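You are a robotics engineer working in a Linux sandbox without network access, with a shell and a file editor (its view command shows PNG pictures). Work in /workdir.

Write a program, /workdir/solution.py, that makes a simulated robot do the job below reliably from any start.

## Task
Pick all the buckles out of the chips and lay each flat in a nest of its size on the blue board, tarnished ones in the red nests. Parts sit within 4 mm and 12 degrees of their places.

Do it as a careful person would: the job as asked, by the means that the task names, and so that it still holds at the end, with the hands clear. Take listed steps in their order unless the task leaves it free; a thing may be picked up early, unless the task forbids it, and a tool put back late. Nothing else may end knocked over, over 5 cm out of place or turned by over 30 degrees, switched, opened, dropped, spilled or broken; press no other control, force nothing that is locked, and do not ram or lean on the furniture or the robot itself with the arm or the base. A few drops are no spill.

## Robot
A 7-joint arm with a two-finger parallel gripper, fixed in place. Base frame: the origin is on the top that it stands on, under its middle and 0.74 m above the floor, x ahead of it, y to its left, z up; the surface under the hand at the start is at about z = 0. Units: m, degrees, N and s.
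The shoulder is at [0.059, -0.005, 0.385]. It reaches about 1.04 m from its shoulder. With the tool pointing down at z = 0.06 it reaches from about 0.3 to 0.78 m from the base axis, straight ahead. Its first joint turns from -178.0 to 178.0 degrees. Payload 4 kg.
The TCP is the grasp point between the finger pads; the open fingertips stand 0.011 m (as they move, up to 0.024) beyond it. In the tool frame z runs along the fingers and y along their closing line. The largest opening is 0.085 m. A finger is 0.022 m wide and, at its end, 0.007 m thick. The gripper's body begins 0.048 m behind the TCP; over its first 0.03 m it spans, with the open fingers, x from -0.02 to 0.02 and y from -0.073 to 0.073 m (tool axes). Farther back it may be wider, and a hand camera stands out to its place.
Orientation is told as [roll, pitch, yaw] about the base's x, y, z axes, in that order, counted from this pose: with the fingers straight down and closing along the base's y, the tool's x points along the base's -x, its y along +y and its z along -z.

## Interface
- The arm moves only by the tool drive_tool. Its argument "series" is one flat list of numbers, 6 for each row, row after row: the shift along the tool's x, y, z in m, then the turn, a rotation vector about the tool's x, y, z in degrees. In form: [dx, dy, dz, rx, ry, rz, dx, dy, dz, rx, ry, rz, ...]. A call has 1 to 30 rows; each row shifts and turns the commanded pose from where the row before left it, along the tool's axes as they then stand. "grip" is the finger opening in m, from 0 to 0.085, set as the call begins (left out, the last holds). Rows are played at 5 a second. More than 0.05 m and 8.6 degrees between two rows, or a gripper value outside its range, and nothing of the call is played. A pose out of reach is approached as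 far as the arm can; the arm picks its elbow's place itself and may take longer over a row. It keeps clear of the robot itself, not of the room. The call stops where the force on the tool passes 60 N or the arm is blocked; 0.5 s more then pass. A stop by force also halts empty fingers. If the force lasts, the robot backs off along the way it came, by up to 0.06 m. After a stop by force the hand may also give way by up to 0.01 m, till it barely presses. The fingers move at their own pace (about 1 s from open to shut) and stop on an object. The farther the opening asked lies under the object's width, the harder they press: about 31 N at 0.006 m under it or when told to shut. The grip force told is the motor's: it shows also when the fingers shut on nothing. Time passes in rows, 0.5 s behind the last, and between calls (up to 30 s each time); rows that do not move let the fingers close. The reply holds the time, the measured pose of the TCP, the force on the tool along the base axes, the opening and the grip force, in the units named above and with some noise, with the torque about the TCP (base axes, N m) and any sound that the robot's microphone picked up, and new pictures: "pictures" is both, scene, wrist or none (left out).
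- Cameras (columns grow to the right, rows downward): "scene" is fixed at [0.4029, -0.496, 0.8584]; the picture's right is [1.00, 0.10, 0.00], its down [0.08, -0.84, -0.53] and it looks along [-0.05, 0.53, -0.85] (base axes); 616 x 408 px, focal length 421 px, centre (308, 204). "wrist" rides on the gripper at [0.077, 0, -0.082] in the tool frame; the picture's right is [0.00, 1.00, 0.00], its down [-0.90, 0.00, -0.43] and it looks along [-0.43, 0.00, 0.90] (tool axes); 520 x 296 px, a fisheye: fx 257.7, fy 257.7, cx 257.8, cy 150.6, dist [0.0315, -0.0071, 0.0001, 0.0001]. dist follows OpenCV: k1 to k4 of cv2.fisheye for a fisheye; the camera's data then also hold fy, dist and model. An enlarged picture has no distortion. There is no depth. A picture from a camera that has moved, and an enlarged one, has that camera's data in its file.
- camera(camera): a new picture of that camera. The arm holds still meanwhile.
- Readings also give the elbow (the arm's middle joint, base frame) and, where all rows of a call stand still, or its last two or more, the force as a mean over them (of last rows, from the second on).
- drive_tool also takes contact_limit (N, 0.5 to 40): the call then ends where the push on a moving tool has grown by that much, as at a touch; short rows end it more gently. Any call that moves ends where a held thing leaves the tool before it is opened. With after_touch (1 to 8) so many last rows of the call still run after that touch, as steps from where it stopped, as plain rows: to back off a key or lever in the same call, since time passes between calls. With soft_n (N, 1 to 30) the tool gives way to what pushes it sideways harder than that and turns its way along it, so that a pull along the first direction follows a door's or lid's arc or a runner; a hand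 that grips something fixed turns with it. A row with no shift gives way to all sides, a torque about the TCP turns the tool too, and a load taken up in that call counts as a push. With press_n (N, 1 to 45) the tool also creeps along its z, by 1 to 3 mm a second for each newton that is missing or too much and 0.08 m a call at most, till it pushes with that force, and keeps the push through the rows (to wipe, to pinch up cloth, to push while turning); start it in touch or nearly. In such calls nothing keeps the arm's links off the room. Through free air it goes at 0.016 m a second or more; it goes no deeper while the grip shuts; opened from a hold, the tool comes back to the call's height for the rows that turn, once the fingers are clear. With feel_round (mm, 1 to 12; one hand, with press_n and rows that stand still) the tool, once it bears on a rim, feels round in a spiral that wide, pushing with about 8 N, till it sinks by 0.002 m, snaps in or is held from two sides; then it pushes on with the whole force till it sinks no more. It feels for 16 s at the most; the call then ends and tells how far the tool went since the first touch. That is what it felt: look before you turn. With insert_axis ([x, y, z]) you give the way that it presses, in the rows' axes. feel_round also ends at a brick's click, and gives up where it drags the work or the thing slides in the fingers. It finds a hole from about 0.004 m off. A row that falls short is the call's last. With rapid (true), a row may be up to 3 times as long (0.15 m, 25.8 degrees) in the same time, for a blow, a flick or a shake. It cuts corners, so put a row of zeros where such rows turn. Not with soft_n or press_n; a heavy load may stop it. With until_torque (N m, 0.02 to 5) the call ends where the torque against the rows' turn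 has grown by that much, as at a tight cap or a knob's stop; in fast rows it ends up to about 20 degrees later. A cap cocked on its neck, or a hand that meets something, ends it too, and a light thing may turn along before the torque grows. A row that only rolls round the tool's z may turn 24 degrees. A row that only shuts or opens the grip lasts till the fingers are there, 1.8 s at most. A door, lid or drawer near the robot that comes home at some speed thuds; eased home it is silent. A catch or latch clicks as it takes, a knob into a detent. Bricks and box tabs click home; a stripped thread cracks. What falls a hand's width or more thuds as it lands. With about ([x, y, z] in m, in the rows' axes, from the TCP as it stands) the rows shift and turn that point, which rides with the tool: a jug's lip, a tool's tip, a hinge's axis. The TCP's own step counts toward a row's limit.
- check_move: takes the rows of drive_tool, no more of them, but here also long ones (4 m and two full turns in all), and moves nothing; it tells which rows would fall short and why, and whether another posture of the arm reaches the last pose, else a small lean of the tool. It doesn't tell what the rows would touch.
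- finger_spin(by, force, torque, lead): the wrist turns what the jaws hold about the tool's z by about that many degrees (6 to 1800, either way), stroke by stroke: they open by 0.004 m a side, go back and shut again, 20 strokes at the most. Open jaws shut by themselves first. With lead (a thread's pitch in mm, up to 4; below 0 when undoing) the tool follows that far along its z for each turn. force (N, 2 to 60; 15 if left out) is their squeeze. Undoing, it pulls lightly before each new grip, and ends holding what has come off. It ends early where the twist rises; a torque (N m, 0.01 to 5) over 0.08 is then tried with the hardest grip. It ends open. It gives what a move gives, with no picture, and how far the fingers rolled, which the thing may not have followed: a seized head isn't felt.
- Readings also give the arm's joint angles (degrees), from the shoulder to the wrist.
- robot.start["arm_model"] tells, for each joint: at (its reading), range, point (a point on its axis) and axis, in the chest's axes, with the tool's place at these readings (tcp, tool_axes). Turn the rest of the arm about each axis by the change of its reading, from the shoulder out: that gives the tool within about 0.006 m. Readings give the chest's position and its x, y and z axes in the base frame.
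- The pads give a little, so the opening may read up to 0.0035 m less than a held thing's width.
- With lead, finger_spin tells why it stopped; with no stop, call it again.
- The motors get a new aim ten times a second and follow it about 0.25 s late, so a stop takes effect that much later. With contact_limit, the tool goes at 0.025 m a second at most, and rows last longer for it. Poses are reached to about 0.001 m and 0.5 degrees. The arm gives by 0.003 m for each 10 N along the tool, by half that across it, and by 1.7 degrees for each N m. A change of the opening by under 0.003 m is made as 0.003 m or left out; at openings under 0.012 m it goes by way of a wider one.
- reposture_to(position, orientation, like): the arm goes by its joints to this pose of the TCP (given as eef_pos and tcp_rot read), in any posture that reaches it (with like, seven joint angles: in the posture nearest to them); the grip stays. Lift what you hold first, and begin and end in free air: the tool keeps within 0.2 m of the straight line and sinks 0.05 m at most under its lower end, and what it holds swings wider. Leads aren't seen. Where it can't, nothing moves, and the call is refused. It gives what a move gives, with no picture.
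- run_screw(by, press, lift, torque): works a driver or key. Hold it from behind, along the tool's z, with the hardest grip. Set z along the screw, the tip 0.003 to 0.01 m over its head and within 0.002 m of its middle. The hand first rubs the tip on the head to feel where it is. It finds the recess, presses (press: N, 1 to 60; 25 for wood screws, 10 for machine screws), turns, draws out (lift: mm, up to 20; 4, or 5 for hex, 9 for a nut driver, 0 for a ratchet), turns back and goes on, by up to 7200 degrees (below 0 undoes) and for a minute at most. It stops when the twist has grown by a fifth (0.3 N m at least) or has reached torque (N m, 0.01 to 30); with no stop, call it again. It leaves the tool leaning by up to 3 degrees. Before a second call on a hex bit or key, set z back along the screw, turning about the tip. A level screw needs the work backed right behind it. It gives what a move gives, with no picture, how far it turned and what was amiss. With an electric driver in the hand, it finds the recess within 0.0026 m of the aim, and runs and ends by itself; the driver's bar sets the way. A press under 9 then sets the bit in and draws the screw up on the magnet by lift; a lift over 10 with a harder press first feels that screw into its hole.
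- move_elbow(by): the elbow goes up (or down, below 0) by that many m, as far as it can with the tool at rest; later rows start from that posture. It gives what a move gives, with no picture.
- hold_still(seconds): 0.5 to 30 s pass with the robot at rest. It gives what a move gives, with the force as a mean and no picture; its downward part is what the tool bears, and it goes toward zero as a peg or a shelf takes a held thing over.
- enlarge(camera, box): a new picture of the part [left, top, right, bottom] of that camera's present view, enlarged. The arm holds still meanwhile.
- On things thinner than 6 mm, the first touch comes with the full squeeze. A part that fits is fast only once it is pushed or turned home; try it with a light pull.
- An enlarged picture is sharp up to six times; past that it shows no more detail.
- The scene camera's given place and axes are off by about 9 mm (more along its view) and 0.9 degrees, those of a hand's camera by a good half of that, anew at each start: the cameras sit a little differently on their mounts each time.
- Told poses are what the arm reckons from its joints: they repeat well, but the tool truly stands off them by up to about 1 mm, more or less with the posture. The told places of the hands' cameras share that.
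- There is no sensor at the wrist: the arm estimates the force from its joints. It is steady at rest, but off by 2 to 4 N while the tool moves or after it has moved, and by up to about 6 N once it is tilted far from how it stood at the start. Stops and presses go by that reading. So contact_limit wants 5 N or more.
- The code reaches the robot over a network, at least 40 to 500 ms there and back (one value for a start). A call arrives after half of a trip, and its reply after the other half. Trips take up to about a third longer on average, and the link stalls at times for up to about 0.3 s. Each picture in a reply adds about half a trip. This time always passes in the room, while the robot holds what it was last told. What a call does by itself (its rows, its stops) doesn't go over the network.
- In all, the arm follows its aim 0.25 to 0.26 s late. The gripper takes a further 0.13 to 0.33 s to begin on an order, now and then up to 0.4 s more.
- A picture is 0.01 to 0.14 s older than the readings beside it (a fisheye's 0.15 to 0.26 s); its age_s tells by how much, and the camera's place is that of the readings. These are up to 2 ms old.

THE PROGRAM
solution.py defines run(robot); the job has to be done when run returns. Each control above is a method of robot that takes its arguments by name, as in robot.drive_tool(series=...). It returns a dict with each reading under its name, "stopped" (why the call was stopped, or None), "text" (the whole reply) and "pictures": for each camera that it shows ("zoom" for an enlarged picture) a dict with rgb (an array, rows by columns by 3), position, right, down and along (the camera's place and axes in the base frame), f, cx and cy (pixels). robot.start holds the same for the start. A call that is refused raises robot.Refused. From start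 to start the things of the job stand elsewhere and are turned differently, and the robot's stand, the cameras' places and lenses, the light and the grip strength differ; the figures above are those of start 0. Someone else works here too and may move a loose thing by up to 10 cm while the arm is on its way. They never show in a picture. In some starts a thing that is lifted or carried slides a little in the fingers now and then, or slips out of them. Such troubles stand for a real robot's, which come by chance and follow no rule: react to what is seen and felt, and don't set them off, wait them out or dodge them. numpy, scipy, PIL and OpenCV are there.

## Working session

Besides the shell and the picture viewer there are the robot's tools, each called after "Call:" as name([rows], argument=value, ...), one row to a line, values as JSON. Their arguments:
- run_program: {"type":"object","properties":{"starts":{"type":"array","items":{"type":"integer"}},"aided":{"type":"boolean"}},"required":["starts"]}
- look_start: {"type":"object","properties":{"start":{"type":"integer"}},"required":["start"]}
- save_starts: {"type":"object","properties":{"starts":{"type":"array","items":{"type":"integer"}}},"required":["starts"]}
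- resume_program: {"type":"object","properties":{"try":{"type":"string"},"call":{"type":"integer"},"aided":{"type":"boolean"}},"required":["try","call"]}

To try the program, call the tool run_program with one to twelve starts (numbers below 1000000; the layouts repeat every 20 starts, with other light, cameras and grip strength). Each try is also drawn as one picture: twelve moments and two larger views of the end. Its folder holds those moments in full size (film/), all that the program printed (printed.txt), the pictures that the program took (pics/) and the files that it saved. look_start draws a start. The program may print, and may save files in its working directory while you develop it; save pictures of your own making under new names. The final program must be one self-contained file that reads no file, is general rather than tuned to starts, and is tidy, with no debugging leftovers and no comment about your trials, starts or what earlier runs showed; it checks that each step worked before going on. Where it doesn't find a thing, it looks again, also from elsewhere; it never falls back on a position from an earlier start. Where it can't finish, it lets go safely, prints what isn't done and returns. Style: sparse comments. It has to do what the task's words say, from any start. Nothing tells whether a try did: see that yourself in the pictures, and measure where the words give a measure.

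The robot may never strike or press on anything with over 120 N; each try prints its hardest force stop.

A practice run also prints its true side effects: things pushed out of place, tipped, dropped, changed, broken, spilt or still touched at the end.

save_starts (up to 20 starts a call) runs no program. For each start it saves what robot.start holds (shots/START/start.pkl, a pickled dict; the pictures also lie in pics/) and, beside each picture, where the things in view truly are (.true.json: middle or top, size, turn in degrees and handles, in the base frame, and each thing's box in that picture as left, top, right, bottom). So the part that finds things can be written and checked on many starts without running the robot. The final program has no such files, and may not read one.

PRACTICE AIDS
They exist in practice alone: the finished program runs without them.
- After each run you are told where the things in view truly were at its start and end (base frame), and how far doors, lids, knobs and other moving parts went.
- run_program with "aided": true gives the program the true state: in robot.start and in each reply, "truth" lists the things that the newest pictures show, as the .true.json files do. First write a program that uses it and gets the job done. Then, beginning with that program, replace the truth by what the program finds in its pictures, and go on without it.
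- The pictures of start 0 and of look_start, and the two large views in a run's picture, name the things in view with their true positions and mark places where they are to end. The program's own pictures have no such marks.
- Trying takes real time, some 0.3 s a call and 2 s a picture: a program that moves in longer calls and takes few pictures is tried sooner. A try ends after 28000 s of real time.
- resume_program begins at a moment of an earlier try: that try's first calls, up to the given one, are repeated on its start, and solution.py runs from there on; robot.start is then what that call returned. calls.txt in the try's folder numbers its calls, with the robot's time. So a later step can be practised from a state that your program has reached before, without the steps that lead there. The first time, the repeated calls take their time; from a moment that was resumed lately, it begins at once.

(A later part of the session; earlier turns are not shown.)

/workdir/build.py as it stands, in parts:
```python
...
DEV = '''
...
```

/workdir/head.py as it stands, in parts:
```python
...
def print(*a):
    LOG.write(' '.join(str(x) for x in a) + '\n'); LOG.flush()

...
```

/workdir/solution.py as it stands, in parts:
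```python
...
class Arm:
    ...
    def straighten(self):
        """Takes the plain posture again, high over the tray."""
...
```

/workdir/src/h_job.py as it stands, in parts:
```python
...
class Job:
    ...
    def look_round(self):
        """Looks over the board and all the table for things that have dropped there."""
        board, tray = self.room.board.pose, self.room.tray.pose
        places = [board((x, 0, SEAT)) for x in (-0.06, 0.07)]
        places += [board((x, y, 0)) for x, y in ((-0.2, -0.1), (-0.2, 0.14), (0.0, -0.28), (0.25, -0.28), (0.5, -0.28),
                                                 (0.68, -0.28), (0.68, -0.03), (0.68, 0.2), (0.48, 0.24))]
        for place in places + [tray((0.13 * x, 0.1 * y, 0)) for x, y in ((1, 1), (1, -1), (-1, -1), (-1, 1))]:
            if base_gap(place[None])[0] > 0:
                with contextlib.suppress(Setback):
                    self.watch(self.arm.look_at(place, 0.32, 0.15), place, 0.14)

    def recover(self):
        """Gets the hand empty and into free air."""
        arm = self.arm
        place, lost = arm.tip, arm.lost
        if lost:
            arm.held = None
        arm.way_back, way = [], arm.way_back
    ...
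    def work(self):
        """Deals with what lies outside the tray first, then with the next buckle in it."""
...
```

```bash
cd /workdir && grep -n -B2 -A1 "# DEV" src/*.py | cut -c1-170 | grep -n -A2 -E ":\s*$|:$" | head -80; grep -n -A14 "def attempt" src/h_job.py; cat t36.py | head -40
```

```text
45:src/f_arm.py-67-            if stopped:
46---
47-src/f_arm.py-101-            stopped = self.move_through([level.shifted(0.004 * back), level.shifted(-MM * UP)], 0.002, rest=1, contact_limit=7)
--
57:src/f_arm.py-145-        except self.robot.Refused:
58-src/f_arm.py-146-            return False
59-src/f_arm.py:147:        if reply.get('would fall short'): note('    check:', str(reply['would fall short'])[:160])  # DEV
--
62:src/f_arm.py-193-            with contextlib.suppress(self.robot.Refused):
63-src/f_arm.py-194-                self.reply = self.robot.move_elbow(by=float(min(sag, 0.3)))
64-src/f_arm.py:195:            note('    elbow', round(sag, 3), 'to', round((SHOULDER + high_elbow(self.pose))[2] - self.reply['elbow'][2], 3), np.round(self.reply['joint a
--
67:src/f_arm.py-213-    def inch(self, path, grip):
68-src/f_arm.py-214-        """Follows a route in short stages with the elbow lifted before each, as far as the arm can."""
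69-src/f_arm.py:215:        note('  INCH')  # DEV
70:src/f_arm.py-216-        for i in range(0, len(path), 4):
71---
72:src/f_arm.py-253-    def straighten(self):
73-src/f_arm.py-254-        """Takes the plain posture again, high over the tray."""
74-src/f_arm.py:255:        joints = self.reply['joint angles']  # DEV
--
98:src/g_grip.py-183-        if (grip.heading, grip.lean) not in taken and room.admits(tool, grip.width, grip.width + PLAY):
99-src/g_grip.py-184-            taken.add((grip.heading, grip.lean))
100-src/g_grip.py:185:            note('  option', round(cost, 1), 'risk', round(risk, 2), 'of', len(options))  # DEV
--
113:src/h_job.py-150-            for heading in headings:
114-src/h_job.py-151-                self.scan(tray((0.112 * x, 0.064 * y, 0)), tray.yaw + heading, slant, 0.2 if round_number else 0.25)
115-src/h_job.py:152:        note('survey', len(self.loose), *[f'\n   {b}' for b in self.loose])  # DEV
--
126:src/h_job.py-213-            if buckle.score > 0.6:
127---
128:src/h_job.py-221-        for turn_by in (0, 90, 180, 270):
129-src/h_job.py-222-            views.append(self.arm.look_at(buckle.pose.p, 0.15, 0.75 * SIZES[buckle.size][1] + 0.02, heading + turn_by, 40))
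130-src/h_job.py:223:            keep(self, 'side', buckle, views[-1])  # DEV
--
135:src/h_job.py-228-            if abs(lead) > 0.1 and max(up, down) > 0.66:
136---
137-src/h_job.py-236-        buckle.clean = ((sure or buckle.tries > 8) and buckle.frame.tilt < 6 and not buckle.laden
--
140:src/h_job.py-239-        if buckle.clean:
141---
142-src/h_job.py-267-                continue
--
145:src/h_job.py-270-            if (abs(lying.p) < np.array([2.8, 2.8, 2.3]) * MM).all() and lying.tilt < 6 and abs(lying.yaw) < 8:
146---
147-src/h_job.py-334-            raise Setback('the buckle has to be shifted first')
--
151:src/h_job.py-338-        if buckle.exposed(view)[0].mean() > 0.6:
152-src/h_job.py-339-            again = buckle.refit([view], shift=0.002, depth=0.0005, tilt=0.03)
153-src/h_job.py:340:            note('  again', again)  # DEV
154:src/h_job.py-341-            if again.score < 0.35 * buckle.score:
155---
156:src/h_job.py-358-        if in_tray and not grip.rough:
157-src/h_job.py-359-            arm.insist(arm.grip(grip.width - SQUEEZE))
158-src/h_job.py:360:            note('  squeezed', round(arm.opening / MM, 1), arm.reply['grip_force'])  # DEV
159:src/h_job.py-361-        if buckle.laden or in_tray:
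160---
161:src/h_job.py-382-            elif grip.fits(arm.opening) and 1 < arm.reply['grip_force'] < 4.5:
162-src/h_job.py-383-                arm.grip(arm.opening - PINCH - 0.5 * MM)
163-src/h_job.py:384:        note('  closed', round(arm.opening / MM, 1), 'of', round(grip.width / MM, 1), 'high', round((arm.pose.p - tool.p)[2] / MM, 1), arm.reply['grip_fo
--
172:src/h_job.py-446-                    and 10 < winding(tipped) < 350 and room.wall_gap(SHOULDER + high_elbow(tipped)) > 0.38 and arm.travel(tipped)):
173-src/h_job.py:447:                note('  shed', lean, round(flat_lean(arm.held.pose)))  # DEV
174-src/h_job.py-448-                arm.insist(arm.follow([tipped.shifted(s * 0.006 * R[:, 0]) for s in (1, -1, 1, -1, 0)], rest=2))
--
176:src/h_job.py-457-        if seen.score < 0.7:
177-src/h_job.py-458-            seen = max(seen, find_held(view, expected), key=lambda buckle: buckle.score)
178-src/h_job.py:459:        change = expected.pose.inverse() @ seen.pose  # DEV
--
180:src/h_job.py-461-        if seen.score < 0.2:
181---
182-src/h_job.py-479-        nest, (free, far, near, _) = placement.nest, placement.way
--
197:src/h_job.py-502-        if placement.drop < placement.clear - 0.3 * MM:
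198-src/h_job.py-503-            arm.move(release, 0.002, rest=2, contact_limit=8)
199-src/h_job.py:504:        note('  release off', ((arm.pose.p - release.p) / MM).round(1))  # DEV
--
203:src/h_job.py-547-            if room.admits(hover, arm.opening + PLAY) and arm.travel(hover, [tool]):
204-src/h_job.py:548:                note('  set down', 'excess', round(excess), 'flat lean', round(flat_lean(hold)), 'low', round(tool(rim)[:, 2].min() / MM, 1))  # DEV
205-src/h_job.py-549-                arm.way_back = [hover]
702:    def attempt(self, step, *arguments):
703-        self.check_time()
704-        try:
705-            if self.arm.flipped:
706-                self.arm.straighten()
707-            return step(*arguments)
708-        except Setback as setback:
709-            note('SETBACK', str(setback)[:100])  # DEV
710-        for _ in range(3):
711-            try:
712-                return self.recover()
713-            except Setback as setback:
714-                note('SETBACK again', str(setback)[:100])  # DEV
715-
716-    def work(self):
import json, types, os, importlib.util, sys
os.makedirs('/tmp/t36', exist_ok=True); os.chdir('/tmp/t36')
spec = importlib.util.spec_from_file_location('S', '/workdir/solution.py'); S = importlib.util.module_from_spec(spec); spec.loader.exec_module(S)
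globals().update({k: v for k, v in vars(S).items() if not k.startswith('__')})
import pickle
start = pickle.load(open('/workdir/shots/0/start.pkl', 'rb'))
class Refused(Exception): pass
class Robot:
    Refused = Refused; block = 0; force = 5.0
    def __init__(s): s.start = dict(start); s.pose = Pose(start['eef_pos'], DOWN); s.w = 0.085
    def reply(s, **k):
        e = Rotation.from_matrix(s.pose.R @ DOWN).as_euler('xyz', degrees=True)
        return dict(s.start, eef_pos=s.pose.p.tolist(), tcp_rot=e.tolist(), width=s.w, grip_force=s.force*(s.w<=s.block), stopped=None, text="", **k)
    def drive_tool(s, series, grip=None, **k):
        for r in np.reshape(series, (-1, 6)): s.pose = s.pose @ Pose(r[:3], turn(np.radians(r[3:])))
        if grip is not None: s.w = max(grip, s.block)
        return s.reply()
    def check_move(s, series): return {}
    def hold_still(s, seconds): return s.reply()
    def move_elbow(s, by): return s.reply()
    def enlarge(s, camera, box):
        c = s.pose @ CAMERA
        return s.reply(pictures={'zoom': dict(rgb=np.random.randint(0, 255, (600, 600, 3)).astype(np.uint8), position=c.p, right=c.R[:, 0], down=c.R[:, 1], along=c.R[:, 2], f=900, cx=300, cy=450)})
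job = Job(Robot()); room = job.room
room.board = Board(Pose((0.086, 0.266, 0))); room.sheet = Sheet(room.board); room.tray = Tray(room.board.pose @ Pose((0.37, 0.006, 0)))
room.sheet.half = 0.212; room.sheet.foot = room.board.pose @ Pose((0.17, 0.16, 0))
for i in (0, 1):
    nest = room.board.nests[i]; b = Buckle('small', Pose()); b.expect(room.board.pose @ nest.seat, 0.004, 0.004); job.loose = [b]
    job.arm.travel(Pose((0.1, 0.33, 0.2), aimed(90)))
    print(job.shove(b, nest, resting(0.004)), len(b.guesses))
    job.handle(b); print(job.loose, b.misses)
b = Buckle('small', Pose((0.4, 0, 0.002))); print(job.check_side(b, []))
print(os.listdir('views'))

import time
R = job.arm.robot; job.loose = []; job.undisturbed = False
for blk, L, chip in ((0.009, 0.014, 1), (0.033, 0.036, 0)):
    t0 = time.time(); R.block = blk
    th = Stray(np.random.rand(300, 3) * (L, 0.006, 0) + room.board.pose((0.4, -0.23, 0.004)), chip)
    print(th, job.take_up(th, 0 if chip else 90), job.arm.held, time.time() - t0)
```

```bash
cd /workdir && python3 - <<'E'
p='src/h_job.py'; s=open(p).read()
old=s[s.index("        try:\n            if self.arm.flipped:\n                self.arm.straighten()\n            return step"):s.index("    def work(self):")]
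new='''        with contextlib.suppress(Setback):
            if self.arm.flipped:
                self.arm.straighten()
            return step(*arguments)
        for _ in range(3):
            with contextlib.suppress(Setback):
                return self.recover()

'''
open(p,'w').write(s.replace(old,new))
E
python3 build.py final; python3 -m py_compile solution.py && echo COMPILED
python3 - <<'E'
import ast, glob, builtins, symtable, re
text=''.join(open(p).read() for p in sorted(glob.glob('/workdir/src/[a-y]_*.py')))
dev={i+1 for i,l in enumerate(text.splitlines()) if '# DEV' in l}
class Strip(ast.NodeTransformer):
    def visit(s,n):
        if isinstance(n,ast.stmt) and n.lineno in dev:
            if n.end_lineno!=n.lineno: print('MULTI',n.lineno)
            if not (isinstance(n,ast.Expr)): print('nonexpr', text.splitlines()[n.lineno-1].strip()[:140])
            return None
        return s.generic_visit(n)
a=Strip().visit(ast.parse(text)); src=open('/workdir/solution.py').read(); b=ast.parse(src)
print('same ast', ast.dump(a)==ast.dump(b))
top=symtable.symtable(src,'s','exec'); known={s.get_name() for s in top.get_symbols() if s.is_assigned() or s.is_imported() or s.is_namespace()}|set(dir(builtins))
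def walk(t):
    for s in t.get_symbols():
        if s.is_global() and s.is_referenced() and s.get_name() not in known: print('UNDEFINED',t.get_name(),s.get_name())
        if t.get_type()=='function' and s.is_local() and s.is_assigned() and not s.is_referenced() and not s.get_name().startswith('_') and not any(s.get_name() in [x.get_name() for x in c.get_symbols()] for c in t.get_children()): print('unused',t.get_name(),s.get_name())
    for c in t.get_children(): walk(c)
walk(top)
stored={n.attr for n in ast.walk(b) if isinstance(n,ast.Attribute) and isinstance(n.ctx,ast.Store)}|{n.name for n in ast.walk(b) if isinstance(n,ast.FunctionDef)}|{n.id for n in ast.walk(b) if isinstance(n,ast.Name) and isinstance(n.ctx,ast.Store)}
devstored={n.attr for n in ast.walk(ast.parse(text)) if isinstance(n,ast.Attribute) and isinstance(n.ctx,ast.Store)}
print('attrs only set on DEV lines', devstored-stored)
E
sed -e "/os.listdir('views')/d" t36.py > t37.py; timeout 120 python3 t37.py
```

```text
COMPILED
MULTI 921
nonexpr def __repr__(self):  # DEV
MULTI 1042
nonexpr def __repr__(self):  # DEV
nonexpr if 'thud' in self.reply['text'] or 'sound' in self.reply['text']: note('SOUND', [x for x in self.reply['text'].splitlines() if 'thud' in x o
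nonexpr if reply.get('would fall short'): note('    check:', str(reply['would fall short'])[:160])  # DEV
nonexpr joints = self.reply['joint angles']  # DEV
nonexpr self.shot = reply  # DEV
MULTI 1441
nonexpr def __repr__(self):  # DEV
nonexpr if things: note('  STRAYS', things); keep(self, 'stray', Buckle('small', things[0].pose), view)  # DEV
nonexpr change = expected.pose.inverse() @ seen.pose  # DEV
same ast True
unused hand_boxes tip
unused hand_boxes inner
unused fit_edges i
unused best_outline seen
unused misses pose
unused gains floor
unused model pose
unused poses_for axis
unused poses_for facing
unused poses_for slant
unused strays labels
unused way_down up
unused diagonals longest
unused table_grips half
unused table_grips sink
unused crowding width
unused scan needed
unused rake lane
unused rake y
unused rake spots
unused shove length
unused put_back tray
unused look_round board
unused look_round tray
attrs only set on DEV lines {'shot'}
True 7
[<S.Buckle object at 0x7ff640740ad0>] 1
True 7
[<S.Buckle object at 0x7ff640b35020>] 1
(<S.Buckle object at 0x7ff640b355a0>, np.False_)
<S.Stray object at 0x7ff640740ad0> True None 0.611689567565918
[]
<S.Stray object at 0x7ff640b48cd0> True <S.Buckle object at 0x7ff640b35910> 0.6774282455444336
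[<S.Buckle object at 0x7ff640b35650>]
[<S.Stray object at 0x7ff640b49310>, <S.Stray object at 0x7ff640a8a060>, <S.Stray object at 0x7ff6413af770>, <S.Stray object at 0x7ff6413bf240>, <S.Stray object at 0x7ff6413bf350>, <S.Stray object at 0x7ff640aad450>, <S.Stray object at 0x7ff640aad950>, <S.Stray object at 0x7ff640734500>, <S.Stray object at 0x7ff640734230>, <S.Stray object at 0x7ff640aa7770>, <S.Stray object at 0x7ff6407541f0>]
[-0.0065683  -0.00175997 -0.        ]
<S.Buckle object at 0x7ff640b35020>
(0.108, -0.067, 0.004) [ 0.04926222 -0.01319977 -0.        ] 0.5296914577484131
(0.116, 0.04, 0.002) [ 5.10000000e-02 -5.89805982e-17 -0.00000000e+00] 0.8159070014953613
(0.1, -0.1, 0.002) [0.04926222 0.01319977 0.        ] 0.6644532680511475
(0.154, 0.211, 0.014) [ 0.01319977  0.04926222 -0.        ] 1.2237493991851807
<S.Buckle object at 0x7ff640b35180>
  69     elbow 0.073 to 0.073 [-12  40 -45  90  30  63 140] 0.0 None
  69     elbow 0.075 to 0.075 [-12  40 -45  90  30  63 140] 0.0 None
  69     elbow 0.076 to 0.076 [-12  40 -45  90  30  63 140] 0.0 None
  69     elbow 0.08 to 0.08 [-12  40 -45  90  30  63 140] 0.0 None
  69     elbow 0.083 to 0.083 [-12  40 -45  90  30  63 140] 0.0 None
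  69     elbow 0.085 to 0.085 [-12  40 -45  90  30  63 140] 0.0 None
  69     elbow 0.087 to 0.087 [-12  40 -45  90  30  63 140] 0.0 None
  69     elbow 0.088 to 0.088 [-12  40 -45  90  30  63 140] 0.0 None
  69     elbow 0.089 to 0.089 [-12  40 -45  90  30  63 140] 0.0 None
  69     elbow 0.089 to 0.089 [-12  40 -45  90  30  63 140] 0.0 None
  69     elbow 0.089 to 0.089 [-12  40 -45  90  30  63 140] 0.0 None
  69     elbow 0.088 to 0.088 [-12  40 -45  90  30  63 140] 0.0 None
  69     elbow 0.085 to 0.085 [-12  40 -45  90  30  63 140] 0.0 None
  69     elbow 0.074 to 0.074 [-12  40 -45  90  30  63 140] 0.0 None
  70   STRAYS [<stray [653. 196.   4.] 10x8 chip True>, <stray [647. 217.   4.] 12x5 chip True>]
  71   STRAYS [<stray [730. 270.   4.] 16x9 chip True>]
  79     elbow 0.072 to 0.072 [-12  40 -45  90  30  63 140] 0.0 None
  79     elbow 0.076 to 0.076 [-12  40 -45  90  30  63 140] 0.0 None
  79     elbow 0.078 to 0.078 [-12  40 -45  90  30  63 140] 0.0 None
  79     elbow 0.079 to 0.079 [-12  40 -45  90  30  63 140] 0.0 None
  79     elbow 0.078 to 0.078 [-12  40 -45  90  30  63 140] 0.0 None
  79     elbow 0.075 to 0.075 [-12  40 -45  90  30  63 140] 0.0 None
  79     elbow 0.07 to 0.07 [-12  40 -45  90  30  63 140] 0.0 None
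  83   STRAYS [<stray [645. -53.   4.] 16x9 chip True>]
  84   STRAYS [<stray [133. 169.  20.] 12x9 chip True>, <stray [107. 176.  20.] 9x4 chip True>, <stray [122. 182.  20.] 9x5 chip True>]
  90   STRAYS [<stray [655. 222.   4.] 7x6 chip True>]
  92 survey 0
  92 CLEAR <stray [456.  40.   4.] 8x4 chip True>
  92 CLEAR <stray [412. 124.   4.] 10x8 chip True>
  92 CLEAR <stray [-116.  370.    4.] 8x5 chip True>
  93 CLEAR <stray [390. -86.   4.] 11x6 chip True>
  95 CLEAR <stray [648. -84.   4.] 8x7 chip True>

rake 0.6827375888824463
  93     at [0.1815 0.2492 0.1622] [-0.5083245003284466, 14.328384697677095, -54.06324583152199] h 258 q [-12 
  93     at [-0.0633  0.3329  0.0905] [-0.8874798824517935, 15.475193889982865, -48.32265902548688] h 209 q [-
  93     at [-0.0796  0.3331  0.065 ] [-6.3611093629270335e-15, 15.499999999942002, -45.00000000000011] h 209 
  93 CLEAR <stray [390. -86.   4.] 11x6 chip True>
  95     at [0.2433 0.2282 0.0983] [-10.70725464580284, 11.273483493811831, -89.04521806397204] h 237 q [-12  
  95     at [ 0.4268 -0.1226  0.065 ] [-1.5902773407317584e-14, 15.499999999942041, -45.00000000000013] h 338 
  95 CLEAR <stray [648. -84.   4.] 8x7 chip True>
  95     at [0.456 0.222 0.25 ] [1.2722218725854067e-14, -2.5444437451708134e-14, -45.000000000000185] h 286 q

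Not done: the time ran out before the last check.
Not done: no buckle is seated in these nests: small, small, tarnished, tarnished, small, small, small, small, medium, medium, medium, medium, large, large, large, large
Not done: something may still lie beside the tray, at [ 0.539 -0.093] [ 0.547 -0.085] [ 0.571 -0.037] [0.711 0.023] [0.697 0.195] [0.672 0.477] [0.622 0.424] [0.261 0.388] [0.235 0.118] [0.227 0.134] [0.135 0.134] [0.202 0.163] [0.204 0.186] [ 0.127 -0.003] [ 0.305 -0.015] [0.301 0.057] [-0.065  0.399] [0.577 0.01 ] [0.436 0.099] [-0.173  0.281] [0.705 0.103] [0.67  0.122] [0.734 0.259] [0.651 0.319] [0.691 0.331] [0.652 0.338] [0.18  0.155] [0.112 0.179] [0.129 0.192] [0.653 0.251] [0.261 0.229]
```

```bash
cd /workdir && grep -n -E "\.shot\b|note\(|keep\(|truth|DEV|open\(" solution.py; grep -n "MOST_SECONDS" solution.py; grep -n "deadline" t36.py; python3 -m py_compile solution.py && echo ok
```

```text
717:    def is_open(self, place):
1947:            if room.is_open(buckle.pose.p) and not buckle.steep:
1680:MOST_TRIES, MOST_SHOVES, MOST_PICKUPS, MOST_SECONDS = 16, 12, 8, 6100
1698:        self.deadline = time.monotonic() + MOST_SECONDS
56:job.find_kit = lambda: None; job.deadline = time.monotonic() + 8; job.run()
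ok
```

```bash
cd /workdir && sed -i 's/time\.monotonic()/time.time()/g; s/= 16, 12, 8, 6100/= 16, 12, 8, 6400/' src/h_job.py && python3 build.py final && python3 -m py_compile solution.py && grep -n -E "time\.(time|monotonic)|MOST_SECONDS" solution.py && cp solution.py final_028.py
```

```text
1680:MOST_TRIES, MOST_SHOVES, MOST_PICKUPS, MOST_SECONDS = 16, 12, 8, 6400
1698:        self.deadline = time.time() + MOST_SECONDS
1713:        if time.time() > self.deadline:
```

Call:
run_program(starts=[324,325,326,327,328,329,330,331,332,333], aided=false)

```text
start 324: the program ran to its end; ended at 2754 s after 1748 calls; force stops 0; side effects: none; picture: runs/028_start324/film.png
truly, at the start (base frame, m): small buckle middle [0.476, 0.111, 0.017], turned -168.0 degrees; small buckle middle [0.414, 0.164, 0.017], turned -101.0 degrees; tarnished buckle middle [0.526, 0.057, 0.013], turned -48.0 degrees; tarnished buckle middle [0.332, 0.071, 0.017], turned -161.0 degrees; small buckle middle [0.593, -0.005, 0.017], turned -91.0 degrees; small buckle middle [0.466, -0.052, 0.012], turned 109.0 degrees; small buckle middle [0.498, -0.011, 0.013], turned 62.0 degrees; small buckle middle [0.363, 0.113, 0.012], turned 31.0 degrees; medium buckle middle [0.339, -0.027, 0.022], turned 137.0 degrees; medium buckle middle [0.468, -0.143, 0.022], turned -96.0 degrees; medium buckle middle [0.432, 0.059, 0.022], turned -68.0 degrees; medium buckle middle [0.284, 0.032, 0.022], turned -159.0 degrees; large buckle middle [0.507, -0.103, 0.023], turned 36.0 degrees; large buckle middle [0.393, 0.015, 0.023], turned 34.0 degrees; large buckle middle [0.559, -0.061, 0.023], turned 49.0 degrees; large buckle middle [0.41, -0.089, 0.023], turned 33.0 degrees
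truly, at the end (base frame, m): small buckle middle [0.122, 0.265, 0.02], turned -45.0 degrees; tarnished buckle middle [0.136, 0.177, 0.02], turned -47.0 degrees; tarnished buckle middle [0.188, 0.127, 0.02], turned -45.0 degrees; small buckle middle [0.071, 0.316, 0.02], turned -45.0 degrees; small buckle middle [0.173, 0.215, 0.02], turned -45.0 degrees; small buckle middle [0.224, 0.163, 0.02], turned -45.0 degrees; small buckle middle [0.086, 0.228, 0.02], turned -45.0 degrees; medium buckle middle [0.214, 0.256, 0.021], turned -45.0 degrees; medium buckle middle [0.112, 0.357, 0.021], turned -45.0 degrees; medium buckle middle [0.163, 0.307, 0.021], turned -45.0 degrees; medium buckle middle [0.265, 0.205, 0.021], turned -44.0 degrees; large buckle middle [0.315, 0.254, 0.021], turned -45.0 degrees; large buckle middle [0.263, 0.305, 0.021], turned -46.0 degrees; large buckle middle [0.213, 0.356, 0.021], turned -44.0 degrees; large buckle middle [0.162, 0.407, 0.021], turned -45.0 degrees; leaflet middle [0.523, 0.289, 0.133], turned -45.0 degrees

start 325: the program ran to its end; ended at 1658 s after 1206 calls; force stops 0; side effects: none; picture: runs/028_start325/film.png
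truly, at the start (base frame, m): small buckle middle [0.479, 0.106, 0.017], turned -171.0 degrees; small buckle middle [0.417, 0.167, 0.017], turned -101.0 degrees; tarnished buckle middle [0.551, 0.034, 0.012], turned -14.0 degrees; tarnished buckle middle [0.342, 0.092, 0.013], turned -162.0 degrees; small buckle middle [0.593, -0.005, 0.017], turned -91.0 degrees; small buckle middle [0.451, -0.034, 0.017], turned 117.0 degrees; small buckle middle [0.494, 0.006, 0.017], turned 68.0 degrees; small buckle middle [0.376, 0.127, 0.017], turned 40.0 degrees; medium buckle middle [0.339, -0.027, 0.022], turned 137.0 degrees; medium buckle middle [0.468, -0.138, 0.022], turned -101.0 degrees; medium buckle middle [0.432, 0.059, 0.022], turned -68.0 degrees; medium buckle middle [0.284, 0.032, 0.022], turned -159.0 degrees; large buckle middle [0.51, -0.102, 0.023], turned 31.0 degrees; large buckle middle [0.393, 0.015, 0.023], turned 34.0 degrees; large buckle middle [0.559, -0.061, 0.023], turned 49.0 degrees; large buckle middle [0.41, -0.089, 0.023], turned 32.0 degrees
truly, at the end (base frame, m): small buckle middle [0.085, 0.229, 0.02], turned -45.0 degrees; small buckle middle [0.035, 0.28, 0.02], turned -45.0 degrees; tarnished buckle middle [0.188, 0.126, 0.02], turned -45.0 degrees; tarnished buckle middle [0.137, 0.177, 0.02], turned -45.0 degrees; small buckle middle [0.122, 0.265, 0.02], turned -45.0 degrees; small buckle middle [0.173, 0.215, 0.02], turned -45.0 degrees; small buckle middle [0.072, 0.316, 0.02], turned -45.0 degrees; small buckle middle [0.225, 0.164, 0.02], turned -45.0 degrees; medium buckle middle [0.214, 0.255, 0.021], turned -45.0 degrees; medium buckle middle [0.112, 0.357, 0.021], turned -45.0 degrees; medium buckle middle [0.163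, 0.306, 0.021], turned -45.0 degrees; medium buckle middle [0.266, 0.205, 0.021], turned -45.0 degrees; large buckle middle [0.315, 0.254, 0.021], turned -45.0 degrees; large buckle middle [0.264, 0.305, 0.021], turned -45.0 degrees; large buckle middle [0.213, 0.355, 0.021], turned -45.0 degrees; large buckle middle [0.162, 0.406, 0.021], turned -45.0 degrees

start 326: the program ran to its end; ended at 4206 s after 2874 calls; force stops 0; side effects: something was spilt; picture: runs/028_start326/film.png
truly, at the start (base frame, m): small buckle middle [0.409, 0.362, 0.017], turned -125.0 degrees; small buckle middle [0.327, 0.363, 0.017], turned -56.0 degrees; tarnished buckle middle [0.472, 0.36, 0.006], turned 17.0 degrees; tarnished buckle middle [0.321, 0.24, 0.016], turned -121.0 degrees; small buckle middle [0.587, 0.366, 0.013], turned -50.0 degrees; small buckle middle [0.482, 0.239, 0.015], turned 148.0 degrees; small buckle middle [0.506, 0.301, 0.016], turned 101.0 degrees; small buckle middle [0.334, 0.304, 0.017], turned 88.0 degrees; medium buckle middle [0.409, 0.17, 0.022], turned -178.0 degrees; medium buckle middle [0.579, 0.183, 0.022], turned -56.0 degrees; medium buckle middle [0.414, 0.297, 0.022], turned -23.0 degrees; medium buckle middle [0.328, 0.173, 0.022], turned -114.0 degrees; large buckle middle [0.583, 0.239, 0.023], turned 76.0 degrees; large buckle middle [0.418, 0.239, 0.023], turned 79.0 degrees; large buckle middle [0.589, 0.302, 0.023], turned 94.0 degrees; large buckle middle [0.503, 0.177, 0.023], turned 77.0 degrees
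truly, at the end (base frame, m): small buckle middle [0.049, 0.223, 0.02], turned 0.0 degrees; small buckle middle [-0.023, 0.223, 0.02], turned 0.0 degrees; tarnished buckle middle [0.121, 0.172, 0.02], turned 2.0 degrees; tarnished buckle middle [0.194, 0.172, 0.02], turned 0.0 degrees; small buckle middle [0.121, 0.224, 0.02], turned 0.0 degrees; small buckle middle [0.193, 0.224, 0.02], turned 0.0 degrees; medium buckle middle [0.192, 0.282, 0.021], turned 0.0 degrees; medium buckle middle [0.049, 0.281, 0.021], turned 0.0 degrees; medium buckle middle [0.121, 0.282, 0.021], turned 0.0 degrees; medium buckle middle [-0.023, 0.281, 0.021], turned 0.0 degrees; large buckle middle [0.049, 0.352, 0.021], turned 0.0 degrees; large buckle middle [0.193, 0.351, 0.021], turned 0.0 degrees; large buckle middle [-0.023, 0.353, 0.021], turned 0.0 degrees; large buckle middle [0.12, 0.352, 0.021], turned 0.0 degrees; leaflet middle [0.254, 0.522, 0.133], turned 2.0 degrees

start 327: the program ran to its end; ended at 2742 s after 2054 calls; force stops 0; side effects: none; picture: runs/028_start327/film.png
truly, at the start (base frame, m): small buckle middle [0.474, 0.108, 0.017], turned -170.0 degrees; small buckle middle [0.417, 0.167, 0.017], turned -101.0 degrees; tarnished buckle middle [0.538, 0.047, 0.017], turned -25.0 degrees; tarnished buckle middle [0.333, 0.07, 0.017], turned 173.0 degrees; small buckle middle [0.602, -0.016, 0.012], turned -102.0 degrees; small buckle middle [0.445, -0.039, 0.017], turned 112.0 degrees; small buckle middle [0.502, 0.0, 0.016], turned 64.0 degrees; small buckle middle [0.357, 0.122, 0.011], turned 46.0 degrees; medium buckle middle [0.339, -0.027, 0.022], turned 137.0 degrees; medium buckle middle [0.468, -0.138, 0.022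], turned -101.0 degrees; medium buckle middle [0.432, 0.059, 0.022], turned -68.0 degrees; medium buckle middle [0.284, 0.032, 0.022], turned -159.0 degrees; large buckle middle [0.51, -0.102, 0.023], turned 31.0 degrees; large buckle middle [0.393, 0.015, 0.023], turned 34.0 degrees; large buckle middle [0.559, -0.061, 0.023], turned 49.0 degrees; large buckle middle [0.41, -0.089, 0.023], turned 32.0 degrees
truly, at the end (base frame, m): small buckle middle [0.071, 0.316, 0.02], turned -45.0 degrees; small buckle middle [0.123, 0.265, 0.02], turned -45.0 degrees; tarnished buckle middle [0.137, 0.177, 0.02], turned -45.0 degrees; tarnished buckle middle [0.187, 0.126, 0.02], turned -45.0 degrees; small buckle middle [0.173, 0.215, 0.02], turned -45.0 degrees; small buckle middle [0.035, 0.279, 0.02], turned -45.0 degrees; small buckle middle [0.085, 0.228, 0.02], turned -45.0 degrees; small buckle middle [0.224, 0.163, 0.02], turned -45.0 degrees; medium buckle middle [0.265, 0.204, 0.021], turned -47.0 degrees; medium buckle middle [0.112, 0.356, 0.021], turned -45.0 degrees; medium buckle middle [0.164, 0.306, 0.021], turned -46.0 degrees; medium buckle middle [0.214, 0.255, 0.021], turned -45.0 degrees; large buckle middle [0.314, 0.253, 0.021], turned -45.0 degrees; large buckle middle [0.263, 0.305, 0.021], turned -45.0 degrees; large buckle middle [0.161, 0.406, 0.021], turned -45.0 degrees; large buckle middle [0.213, 0.355, 0.021], turned -45.0 degrees
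Not done: something may still lie beside the tray, at [0.315 0.15 ]

start 328: the program ran to its end; ended at 1660 s after 1182 calls; force stops 0; side effects: none; picture: runs/028_start328/film.png
truly, at the start (base frame, m): small buckle middle [0.545, 0.038, 0.017], turned -170.0 degrees; small buckle middle [0.492, 0.085, 0.015], turned -113.0 degrees; tarnished buckle middle [0.611, -0.03, 0.017], turned -17.0 degrees; tarnished buckle middle [0.398, 0.017, 0.016], turned -157.0 degrees; small buckle middle [0.673, -0.088, 0.012], turned -92.0 degrees; small buckle middle [0.515, -0.11, 0.017], turned 112.0 degrees; small buckle middle [0.559, -0.065, 0.017], turned 60.0 degrees; small buckle middle [0.438, 0.044, 0.012], turned 72.0 degrees; medium buckle middle [0.413, -0.104, 0.022], turned 138.0 degrees; medium buckle middle [0.539, -0.209, 0.022], turned -101.0 degrees; medium buckle middle [0.503, -0.012, 0.022], turned -68.0 degrees; medium buckle middle [0.355, -0.039, 0.022], turned -159.0 degrees; large buckle middle [0.581, -0.173, 0.023], turned 31.0 degrees; large buckle middle [0.464, -0.056, 0.023], turned 34.0 degrees; large buckle middle [0.63, -0.132, 0.023], turned 49.0 degrees; large buckle middle [0.48, -0.16, 0.023], turned 32.0 degrees
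truly, at the end (base frame, m): small buckle middle [0.244, 0.144, 0.02], turned -45.0 degrees; small buckle middle [0.294, 0.093, 0.02], turned -44.0 degrees; tarnished buckle middle [0.207, 0.107, 0.02], turned -45.0 degrees; tarnished buckle middle [0.258, 0.056, 0.02], turned -45.0 degrees; small buckle middle [0.105, 0.208, 0.02], turned -45.0 degrees; small buckle middle [0.142, 0.246, 0.02], turned -45.0 degrees; small buckle middle [0.194, 0.194, 0.02], turned -45.0 degrees; small buckle middle [0.156, 0.158, 0.02], turned -45.0 degrees; medium buckle middle [0.234, 0.235, 0.021], turned -45.0 degrees; medium buckle middle [0.183, 0.286, 0.021], turned -45.0 degrees; medium buckle middle [0.285, 0.184, 0.021], turned -45.0 degrees; medium buckle middle [0.335, 0.134, 0.021], turned -45.0 degrees; large buckle middle [0.386, 0.183, 0.021], turned -45.0 degrees; large buckle middle [0.334, 0.234, 0.021], turned -45.0 degrees; large buckle middle [0.233, 0.336, 0.021], turned -45.0 degrees; large buckle middle [0.283, 0.285, 0.021], turned -45.0 degrees

start 329: the program ran to its end; ended at 3158 s after 2250 calls; force stops 0; side effects: spilled 4 ml or g; something was spilt; picture: runs/028_start329/film.png
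truly, at the start (base frame, m): small buckle middle [0.477, 0.04, 0.017], turned -172.0 degrees; small buckle middle [0.415, 0.091, 0.017], turned -99.0 degrees; tarnished buckle middle [0.538, -0.009, 0.015], turned -20.0 degrees; tarnished buckle middle [0.336, 0.009, 0.017], turned -163.0 degrees; small buckle middle [0.593, -0.076, 0.017], turned -91.0 degrees; small buckle middle [0.445, -0.11, 0.017], turned 112.0 degrees; small buckle middle [0.507, -0.067, 0.016], turned 70.0 degrees; small buckle middle [0.37, 0.064, 0.016], turned 44.0 degrees; medium buckle middle [0.339, -0.098, 0.022], turned 137.0 degrees; medium buckle middle [0.468, -0.209, 0.022], turned -101.0 degrees; medium buckle middle [0.432, -0.012, 0.022], turned -68.0 degrees; medium buckle middle [0.284, -0.039, 0.022], turned -159.0 degrees; large buckle middle [0.51, -0.173, 0.023], turned 31.0 degrees; large buckle middle [0.393, -0.056, 0.023], turned 34.0 degrees; large buckle middle [0.559, -0.132, 0.023], turned 49.0 degrees; large buckle middle [0.41, -0.16, 0.023], turned 33.0 degrees
truly, at the end (base frame, m): small buckle middle [0.121, 0.194, 0.02], turned -45.0 degrees; small buckle middle [0.085, 0.158, 0.02], turned -44.0 degrees; tarnished buckle middle [0.136, 0.107, 0.02], turned -45.0 degrees; tarnished buckle middle [0.188, 0.056, 0.02], turned -45.0 degrees; small buckle middle [0.224, 0.092, 0.02], turned -45.0 degrees; small buckle middle [0.173, 0.144, 0.02], turned -45.0 degrees; small buckle middle [0.071, 0.245, 0.02], turned -45.0 degrees; medium buckle middle [0.163, 0.236, 0.021], turned -45.0 degrees; medium buckle middle [0.112, 0.286, 0.021], turned -46.0 degrees; medium buckle middle [0.214, 0.185, 0.021], turned -45.0 degrees; medium buckle middle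 [0.265, 0.134, 0.021], turned -45.0 degrees; large buckle middle [0.264, 0.234, 0.021], turned -45.0 degrees; large buckle middle [0.315, 0.183, 0.021], turned -45.0 degrees; large buckle middle [0.162, 0.336, 0.021], turned -45.0 degrees; large buckle middle [0.213, 0.285, 0.021], turned -45.0 degrees; leaflet middle [0.49, 0.264, 0.133], turned -45.0 degrees

start 330: the program ran to its end; ended at 2079 s after 1460 calls; force stops 0; side effects: none; picture: runs/028_start330/film.png
truly, at the start (base frame, m): small buckle middle [0.545, 0.038, 0.017], turned -170.0 degrees; small buckle middle [0.489, 0.095, 0.017], turned -95.0 degrees; tarnished buckle middle [0.605, -0.019, 0.017], turned -31.0 degrees; tarnished buckle middle [0.406, 0.008, 0.017], turned -151.0 degrees; small buckle middle [0.682, -0.089, 0.012], turned -90.0 degrees; small buckle middle [0.531, -0.122, 0.013], turned 111.0 degrees; small buckle middle [0.573, -0.083, 0.013], turned 76.0 degrees; small buckle middle [0.444, 0.059, 0.017], turned 32.0 degrees; medium buckle middle [0.415, -0.102, 0.022], turned 129.0 degrees; medium buckle middle [0.539, -0.209, 0.022], turned -101.0 degrees; medium buckle middle [0.503, -0.012, 0.022], turned -67.0 degrees; medium buckle middle [0.355, -0.039, 0.022], turned -159.0 degrees; large buckle middle [0.581, -0.173, 0.023], turned 31.0 degrees; large buckle middle [0.464, -0.056, 0.023], turned 34.0 degrees; large buckle middle [0.63, -0.132, 0.023], turned 49.0 degrees; large buckle middle [0.48, -0.16, 0.023], turned 32.0 degrees
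truly, at the end (base frame, m): small buckle middle [0.244, 0.143, 0.02], turned -45.0 degrees; small buckle middle [0.193, 0.195, 0.02], turned -45.0 degrees; tarnished buckle middle [0.208, 0.107, 0.02], turned -45.0 degrees; tarnished buckle middle [0.259, 0.056, 0.02], turned -45.0 degrees; small buckle middle [0.295, 0.093, 0.02], turned -45.0 degrees; medium buckle middle [0.285, 0.185, 0.021], turned -45.0 degrees; medium buckle middle [0.183, 0.286, 0.021], turned -44.0 degrees; medium buckle middle [0.234, 0.235, 0.021], turned -45.0 degrees; medium buckle middle [0.336, 0.134, 0.021], turned -45.0 degrees; large buckle middle [0.386, 0.183, 0.021], turned -45.0 degrees; large buckle middle [0.334, 0.234, 0.021], turned -45.0 degrees; large buckle middle [0.233, 0.336, 0.021], turned -45.0 degrees; large buckle middle [0.284, 0.285, 0.021], turned -45.0 degrees; leaflet middle [0.561, 0.264, 0.133], turned -45.0 degrees

start 331: the program ran to its end; ended at 1997 s after 1523 calls; force stops 0; side effects: spilled 3 ml or g; something was spilt; picture: runs/028_start331/film.png
truly, at the start (base frame, m): small buckle middle [0.545, 0.038, 0.017], turned -170.0 degrees; small buckle middle [0.487, 0.095, 0.017], turned -97.0 degrees; tarnished buckle middle [0.613, -0.024, 0.017], turned -16.0 degrees; tarnished buckle middle [0.403, 0.0, 0.017], turned -161.0 degrees; small buckle middle [0.657, -0.072, 0.017], turned -92.0 degrees; small buckle middle [0.537, -0.119, 0.013], turned 118.0 degrees; small buckle middle [0.576, -0.073, 0.016], turned 77.0 degrees; small buckle middle [0.45, 0.039, 0.016], turned 29.0 degrees; medium buckle middle [0.409, -0.098, 0.022], turned 137.0 degrees; medium buckle middle [0.536, -0.215, 0.022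], turned -102.0 degrees; medium buckle middle [0.503, -0.012, 0.022], turned -68.0 degrees; medium buckle middle [0.355, -0.039, 0.022], turned -159.0 degrees; large buckle middle [0.578, -0.179, 0.023], turned 30.0 degrees; large buckle middle [0.464, -0.056, 0.023], turned 34.0 degrees; large buckle middle [0.63, -0.132, 0.023], turned 49.0 degrees; large buckle middle [0.48, -0.16, 0.023], turned 32.0 degrees
truly, at the end (base frame, m): small buckle middle [0.295, 0.093, 0.02], turned -45.0 degrees; small buckle middle [0.192, 0.195, 0.02], turned -45.0 degrees; tarnished buckle middle [0.207, 0.106, 0.02], turned -45.0 degrees; tarnished buckle middle [0.259, 0.056, 0.02], turned -45.0 degrees; small buckle middle [0.244, 0.144, 0.02], turned -45.0 degrees; small buckle middle [0.157, 0.157, 0.02], turned -45.0 degrees; medium buckle middle [0.285, 0.185, 0.021], turned -45.0 degrees; medium buckle middle [0.234, 0.235, 0.021], turned -45.0 degrees; medium buckle middle [0.336, 0.134, 0.021], turned -46.0 degrees; large buckle middle [0.385, 0.184, 0.021], turned -45.0 degrees; large buckle middle [0.284, 0.286, 0.021], turned -45.0 degrees; large buckle middle [0.335, 0.234, 0.021], turned -45.0 degrees; leaflet middle [0.55, 0.263, 0.133], turned -43.0 degrees

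start 332: the program ran to its end; ended at 2217 s after 1503 calls; force stops 0; side effects: none; picture: runs/028_start332/film.png
truly, at the start (base frame, m): small buckle middle [0.545, 0.038, 0.017], turned -170.0 degrees; small buckle middle [0.488, 0.096, 0.017], turned -101.0 degrees; tarnished buckle middle [0.624, -0.028, 0.013], turned -38.0 degrees; tarnished buckle middle [0.407, -0.004, 0.017], turned -159.0 degrees; small buckle middle [0.662, -0.058, 0.012], turned -103.0 degrees; small buckle middle [0.515, -0.105, 0.017], turned 96.0 degrees; small buckle middle [0.569, -0.069, 0.017], turned 81.0 degrees; small buckle middle [0.463, 0.038, 0.013], turned 43.0 degrees; medium buckle middle [0.409, -0.098, 0.022], turned 137.0 degrees; medium buckle middle [0.539, -0.209, 0.022], turned -101.0 degrees; medium buckle middle [0.503, -0.012, 0.022], turned -68.0 degrees; medium buckle middle [0.357, -0.042, 0.022], turned -163.0 degrees; large buckle middle [0.581, -0.173, 0.023], turned 31.0 degrees; large buckle middle [0.464, -0.056, 0.023], turned 34.0 degrees; large buckle middle [0.63, -0.132, 0.023], turned 49.0 degrees; large buckle middle [0.48, -0.16, 0.023], turned 33.0 degrees
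truly, at the end (base frame, m): small buckle middle [0.295, 0.093, 0.02], turned -45.0 degrees; tarnished buckle middle [0.208, 0.107, 0.02], turned -45.0 degrees; tarnished buckle middle [0.259, 0.056, 0.02], turned -45.0 degrees; small buckle middle [0.243, 0.143, 0.02], turned -44.0 degrees; medium buckle middle [0.285, 0.184, 0.021], turned -45.0 degrees; medium buckle middle [0.183, 0.287, 0.021], turned -45.0 degrees; medium buckle middle [0.234, 0.236, 0.021], turned -45.0 degrees; medium buckle middle [0.337, 0.134, 0.021], turned -45.0 degrees; large buckle middle [0.334, 0.234, 0.021], turned -45.0 degrees; large buckle middle [0.385, 0.183, 0.021], turned -45.0 degrees; large buckle middle [0.232, 0.336, 0.021], turned -45.0 degrees; large buckle middle [0.284, 0.285, 0.021], turned -45.0 degrees; leaflet middle [0.561, 0.264, 0.133], turned -45.0 degrees

start 333: the program ran to its end; ended at 1856 s after 1397 calls; force stops 0; side effects: none; picture: runs/028_start333/film.png
truly, at the start (base frame, m): small buckle middle [0.445, 0.141, 0.017], turned -168.0 degrees; small buckle middle [0.387, 0.197, 0.017], turned -100.0 degrees; tarnished buckle middle [0.504, 0.083, 0.017], turned -20.0 degrees; tarnished buckle middle [0.304, 0.119, 0.015], turned -140.0 degrees; small buckle middle [0.558, 0.03, 0.017], turned -91.0 degrees; small buckle middle [0.399, 0.015, 0.011], turned 124.0 degrees; small buckle middle [0.468, 0.039, 0.016], turned 62.0 degrees; small buckle middle [0.325, 0.174, 0.015], turned 43.0 degrees; medium buckle middle [0.303, 0.008, 0.022], turned 137.0 degrees; medium buckle middle [0.433, -0.103, 0.022], turned -101.0 degrees; medium buckle middle [0.397, 0.095, 0.022], turned -68.0 degrees; medium buckle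 middle [0.249, 0.067, 0.022], turned -159.0 degrees; large buckle middle [0.475, -0.067, 0.023], turned 31.0 degrees; large buckle middle [0.358, 0.05, 0.023], turned 34.0 degrees; large buckle middle [0.524, -0.026, 0.023], turned 49.0 degrees; large buckle middle [0.374, -0.054, 0.023], turned 33.0 degrees
truly, at the end (base frame, m): small buckle middle [0.035, 0.351, 0.02], turned -45.0 degrees; small buckle middle [0.05, 0.263, 0.02], turned -45.0 degrees; tarnished buckle middle [0.152, 0.161, 0.02], turned -45.0 degrees; tarnished buckle middle [0.101, 0.212, 0.02], turned -45.0 degrees; small buckle middle [-0.001, 0.314, 0.02], turned -45.0 degrees; small buckle middle [0.189, 0.198, 0.02], turned -45.0 degrees; small buckle middle [0.087, 0.3, 0.02], turned -45.0 degrees; small buckle middle [0.139, 0.25, 0.02], turned -45.0 degrees; medium buckle middle [0.229, 0.239, 0.021], turned -45.0 degrees; medium buckle middle [0.128, 0.341, 0.021], turned -45.0 degrees; medium buckle middle [0.179, 0.291, 0.021], turned -44.0 degrees; medium buckle middle [0.077, 0.392, 0.021], turned -45.0 degrees; large buckle middle [0.28, 0.289, 0.021], turned -45.0 degrees; large buckle middle [0.229, 0.34, 0.021], turned -45.0 degrees; large buckle middle [0.126, 0.441, 0.021], turned -45.0 degrees; large buckle middle [0.177, 0.391, 0.021], turned -45.0 degrees
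```

```bash
cd /workdir && for d in runs/028_start*; do echo "$d: $(cat $d/printed.txt) | $(ls $d | tr '\n' ' ') | $(ls $d/pics | wc -l)"; done; ls -la --time-style=full-iso runs/028_start*/film.png
```

```text
runs/028_start324:  | calls.txt film film.png pics printed.txt solution.py  | 460
runs/028_start325:  | calls.txt film film.png pics printed.txt solution.py  | 320
runs/028_start326:  | calls.txt film film.png pics printed.txt solution.py  | 698
runs/028_start327: Not done: something may still lie beside the tray, at [0.315 0.15 ] | calls.txt film film.png pics printed.txt solution.py  | 518
runs/028_start328:  | calls.txt film film.png pics printed.txt solution.py  | 306
runs/028_start329:  | calls.txt film film.png pics printed.txt solution.py  | 510
runs/028_start330:  | calls.txt film film.png pics printed.txt solution.py  | 380
runs/028_start331:  | calls.txt film film.png pics printed.txt solution.py  | 396
runs/028_start332:  | calls.txt film film.png pics printed.txt solution.py  | 402
runs/028_start333:  | calls.txt film film.png pics printed.txt solution.py  | 358
-rw-r--r-- 1 agent agent 1690193 1970-01-01 00:00:00.000000000 +0000 runs/028_start324/film.png
-rw-r--r-- 1 agent agent 1872476 1970-01-01 00:00:00.000000000 +0000 runs/028_start325/film.png
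-rw-r--r-- 1 agent agent 1843819 1970-01-01 00:00:00.000000000 +0000 runs/028_start326/film.png
-rw-r--r-- 1 agent agent 1921252 1970-01-01 00:00:00.000000000 +0000 runs/028_start327/film.png
-rw-r--r-- 1 agent agent 1740841 1970-01-01 00:00:00.000000000 +0000 runs/028_start328/film.png
-rw-r--r-- 1 agent agent 1716302 1970-01-01 00:00:00.000000000 +0000 runs/028_start329/film.png
-rw-r--r-- 1 agent agent 1694642 1970-01-01 00:00:00.000000000 +0000 runs/028_start330/film.png
-rw-r--r-- 1 agent agent 1720497 1970-01-01 00:00:00.000000000 +0000 runs/028_start331/film.png
-rw-r--r-- 1 agent agent 1686935 1970-01-01 00:00:00.000000000 +0000 runs/028_start332/film.png
-rw-r--r-- 1 agent agent 1752940 1970-01-01 00:00:00.000000000 +0000 runs/028_start333/film.png
```

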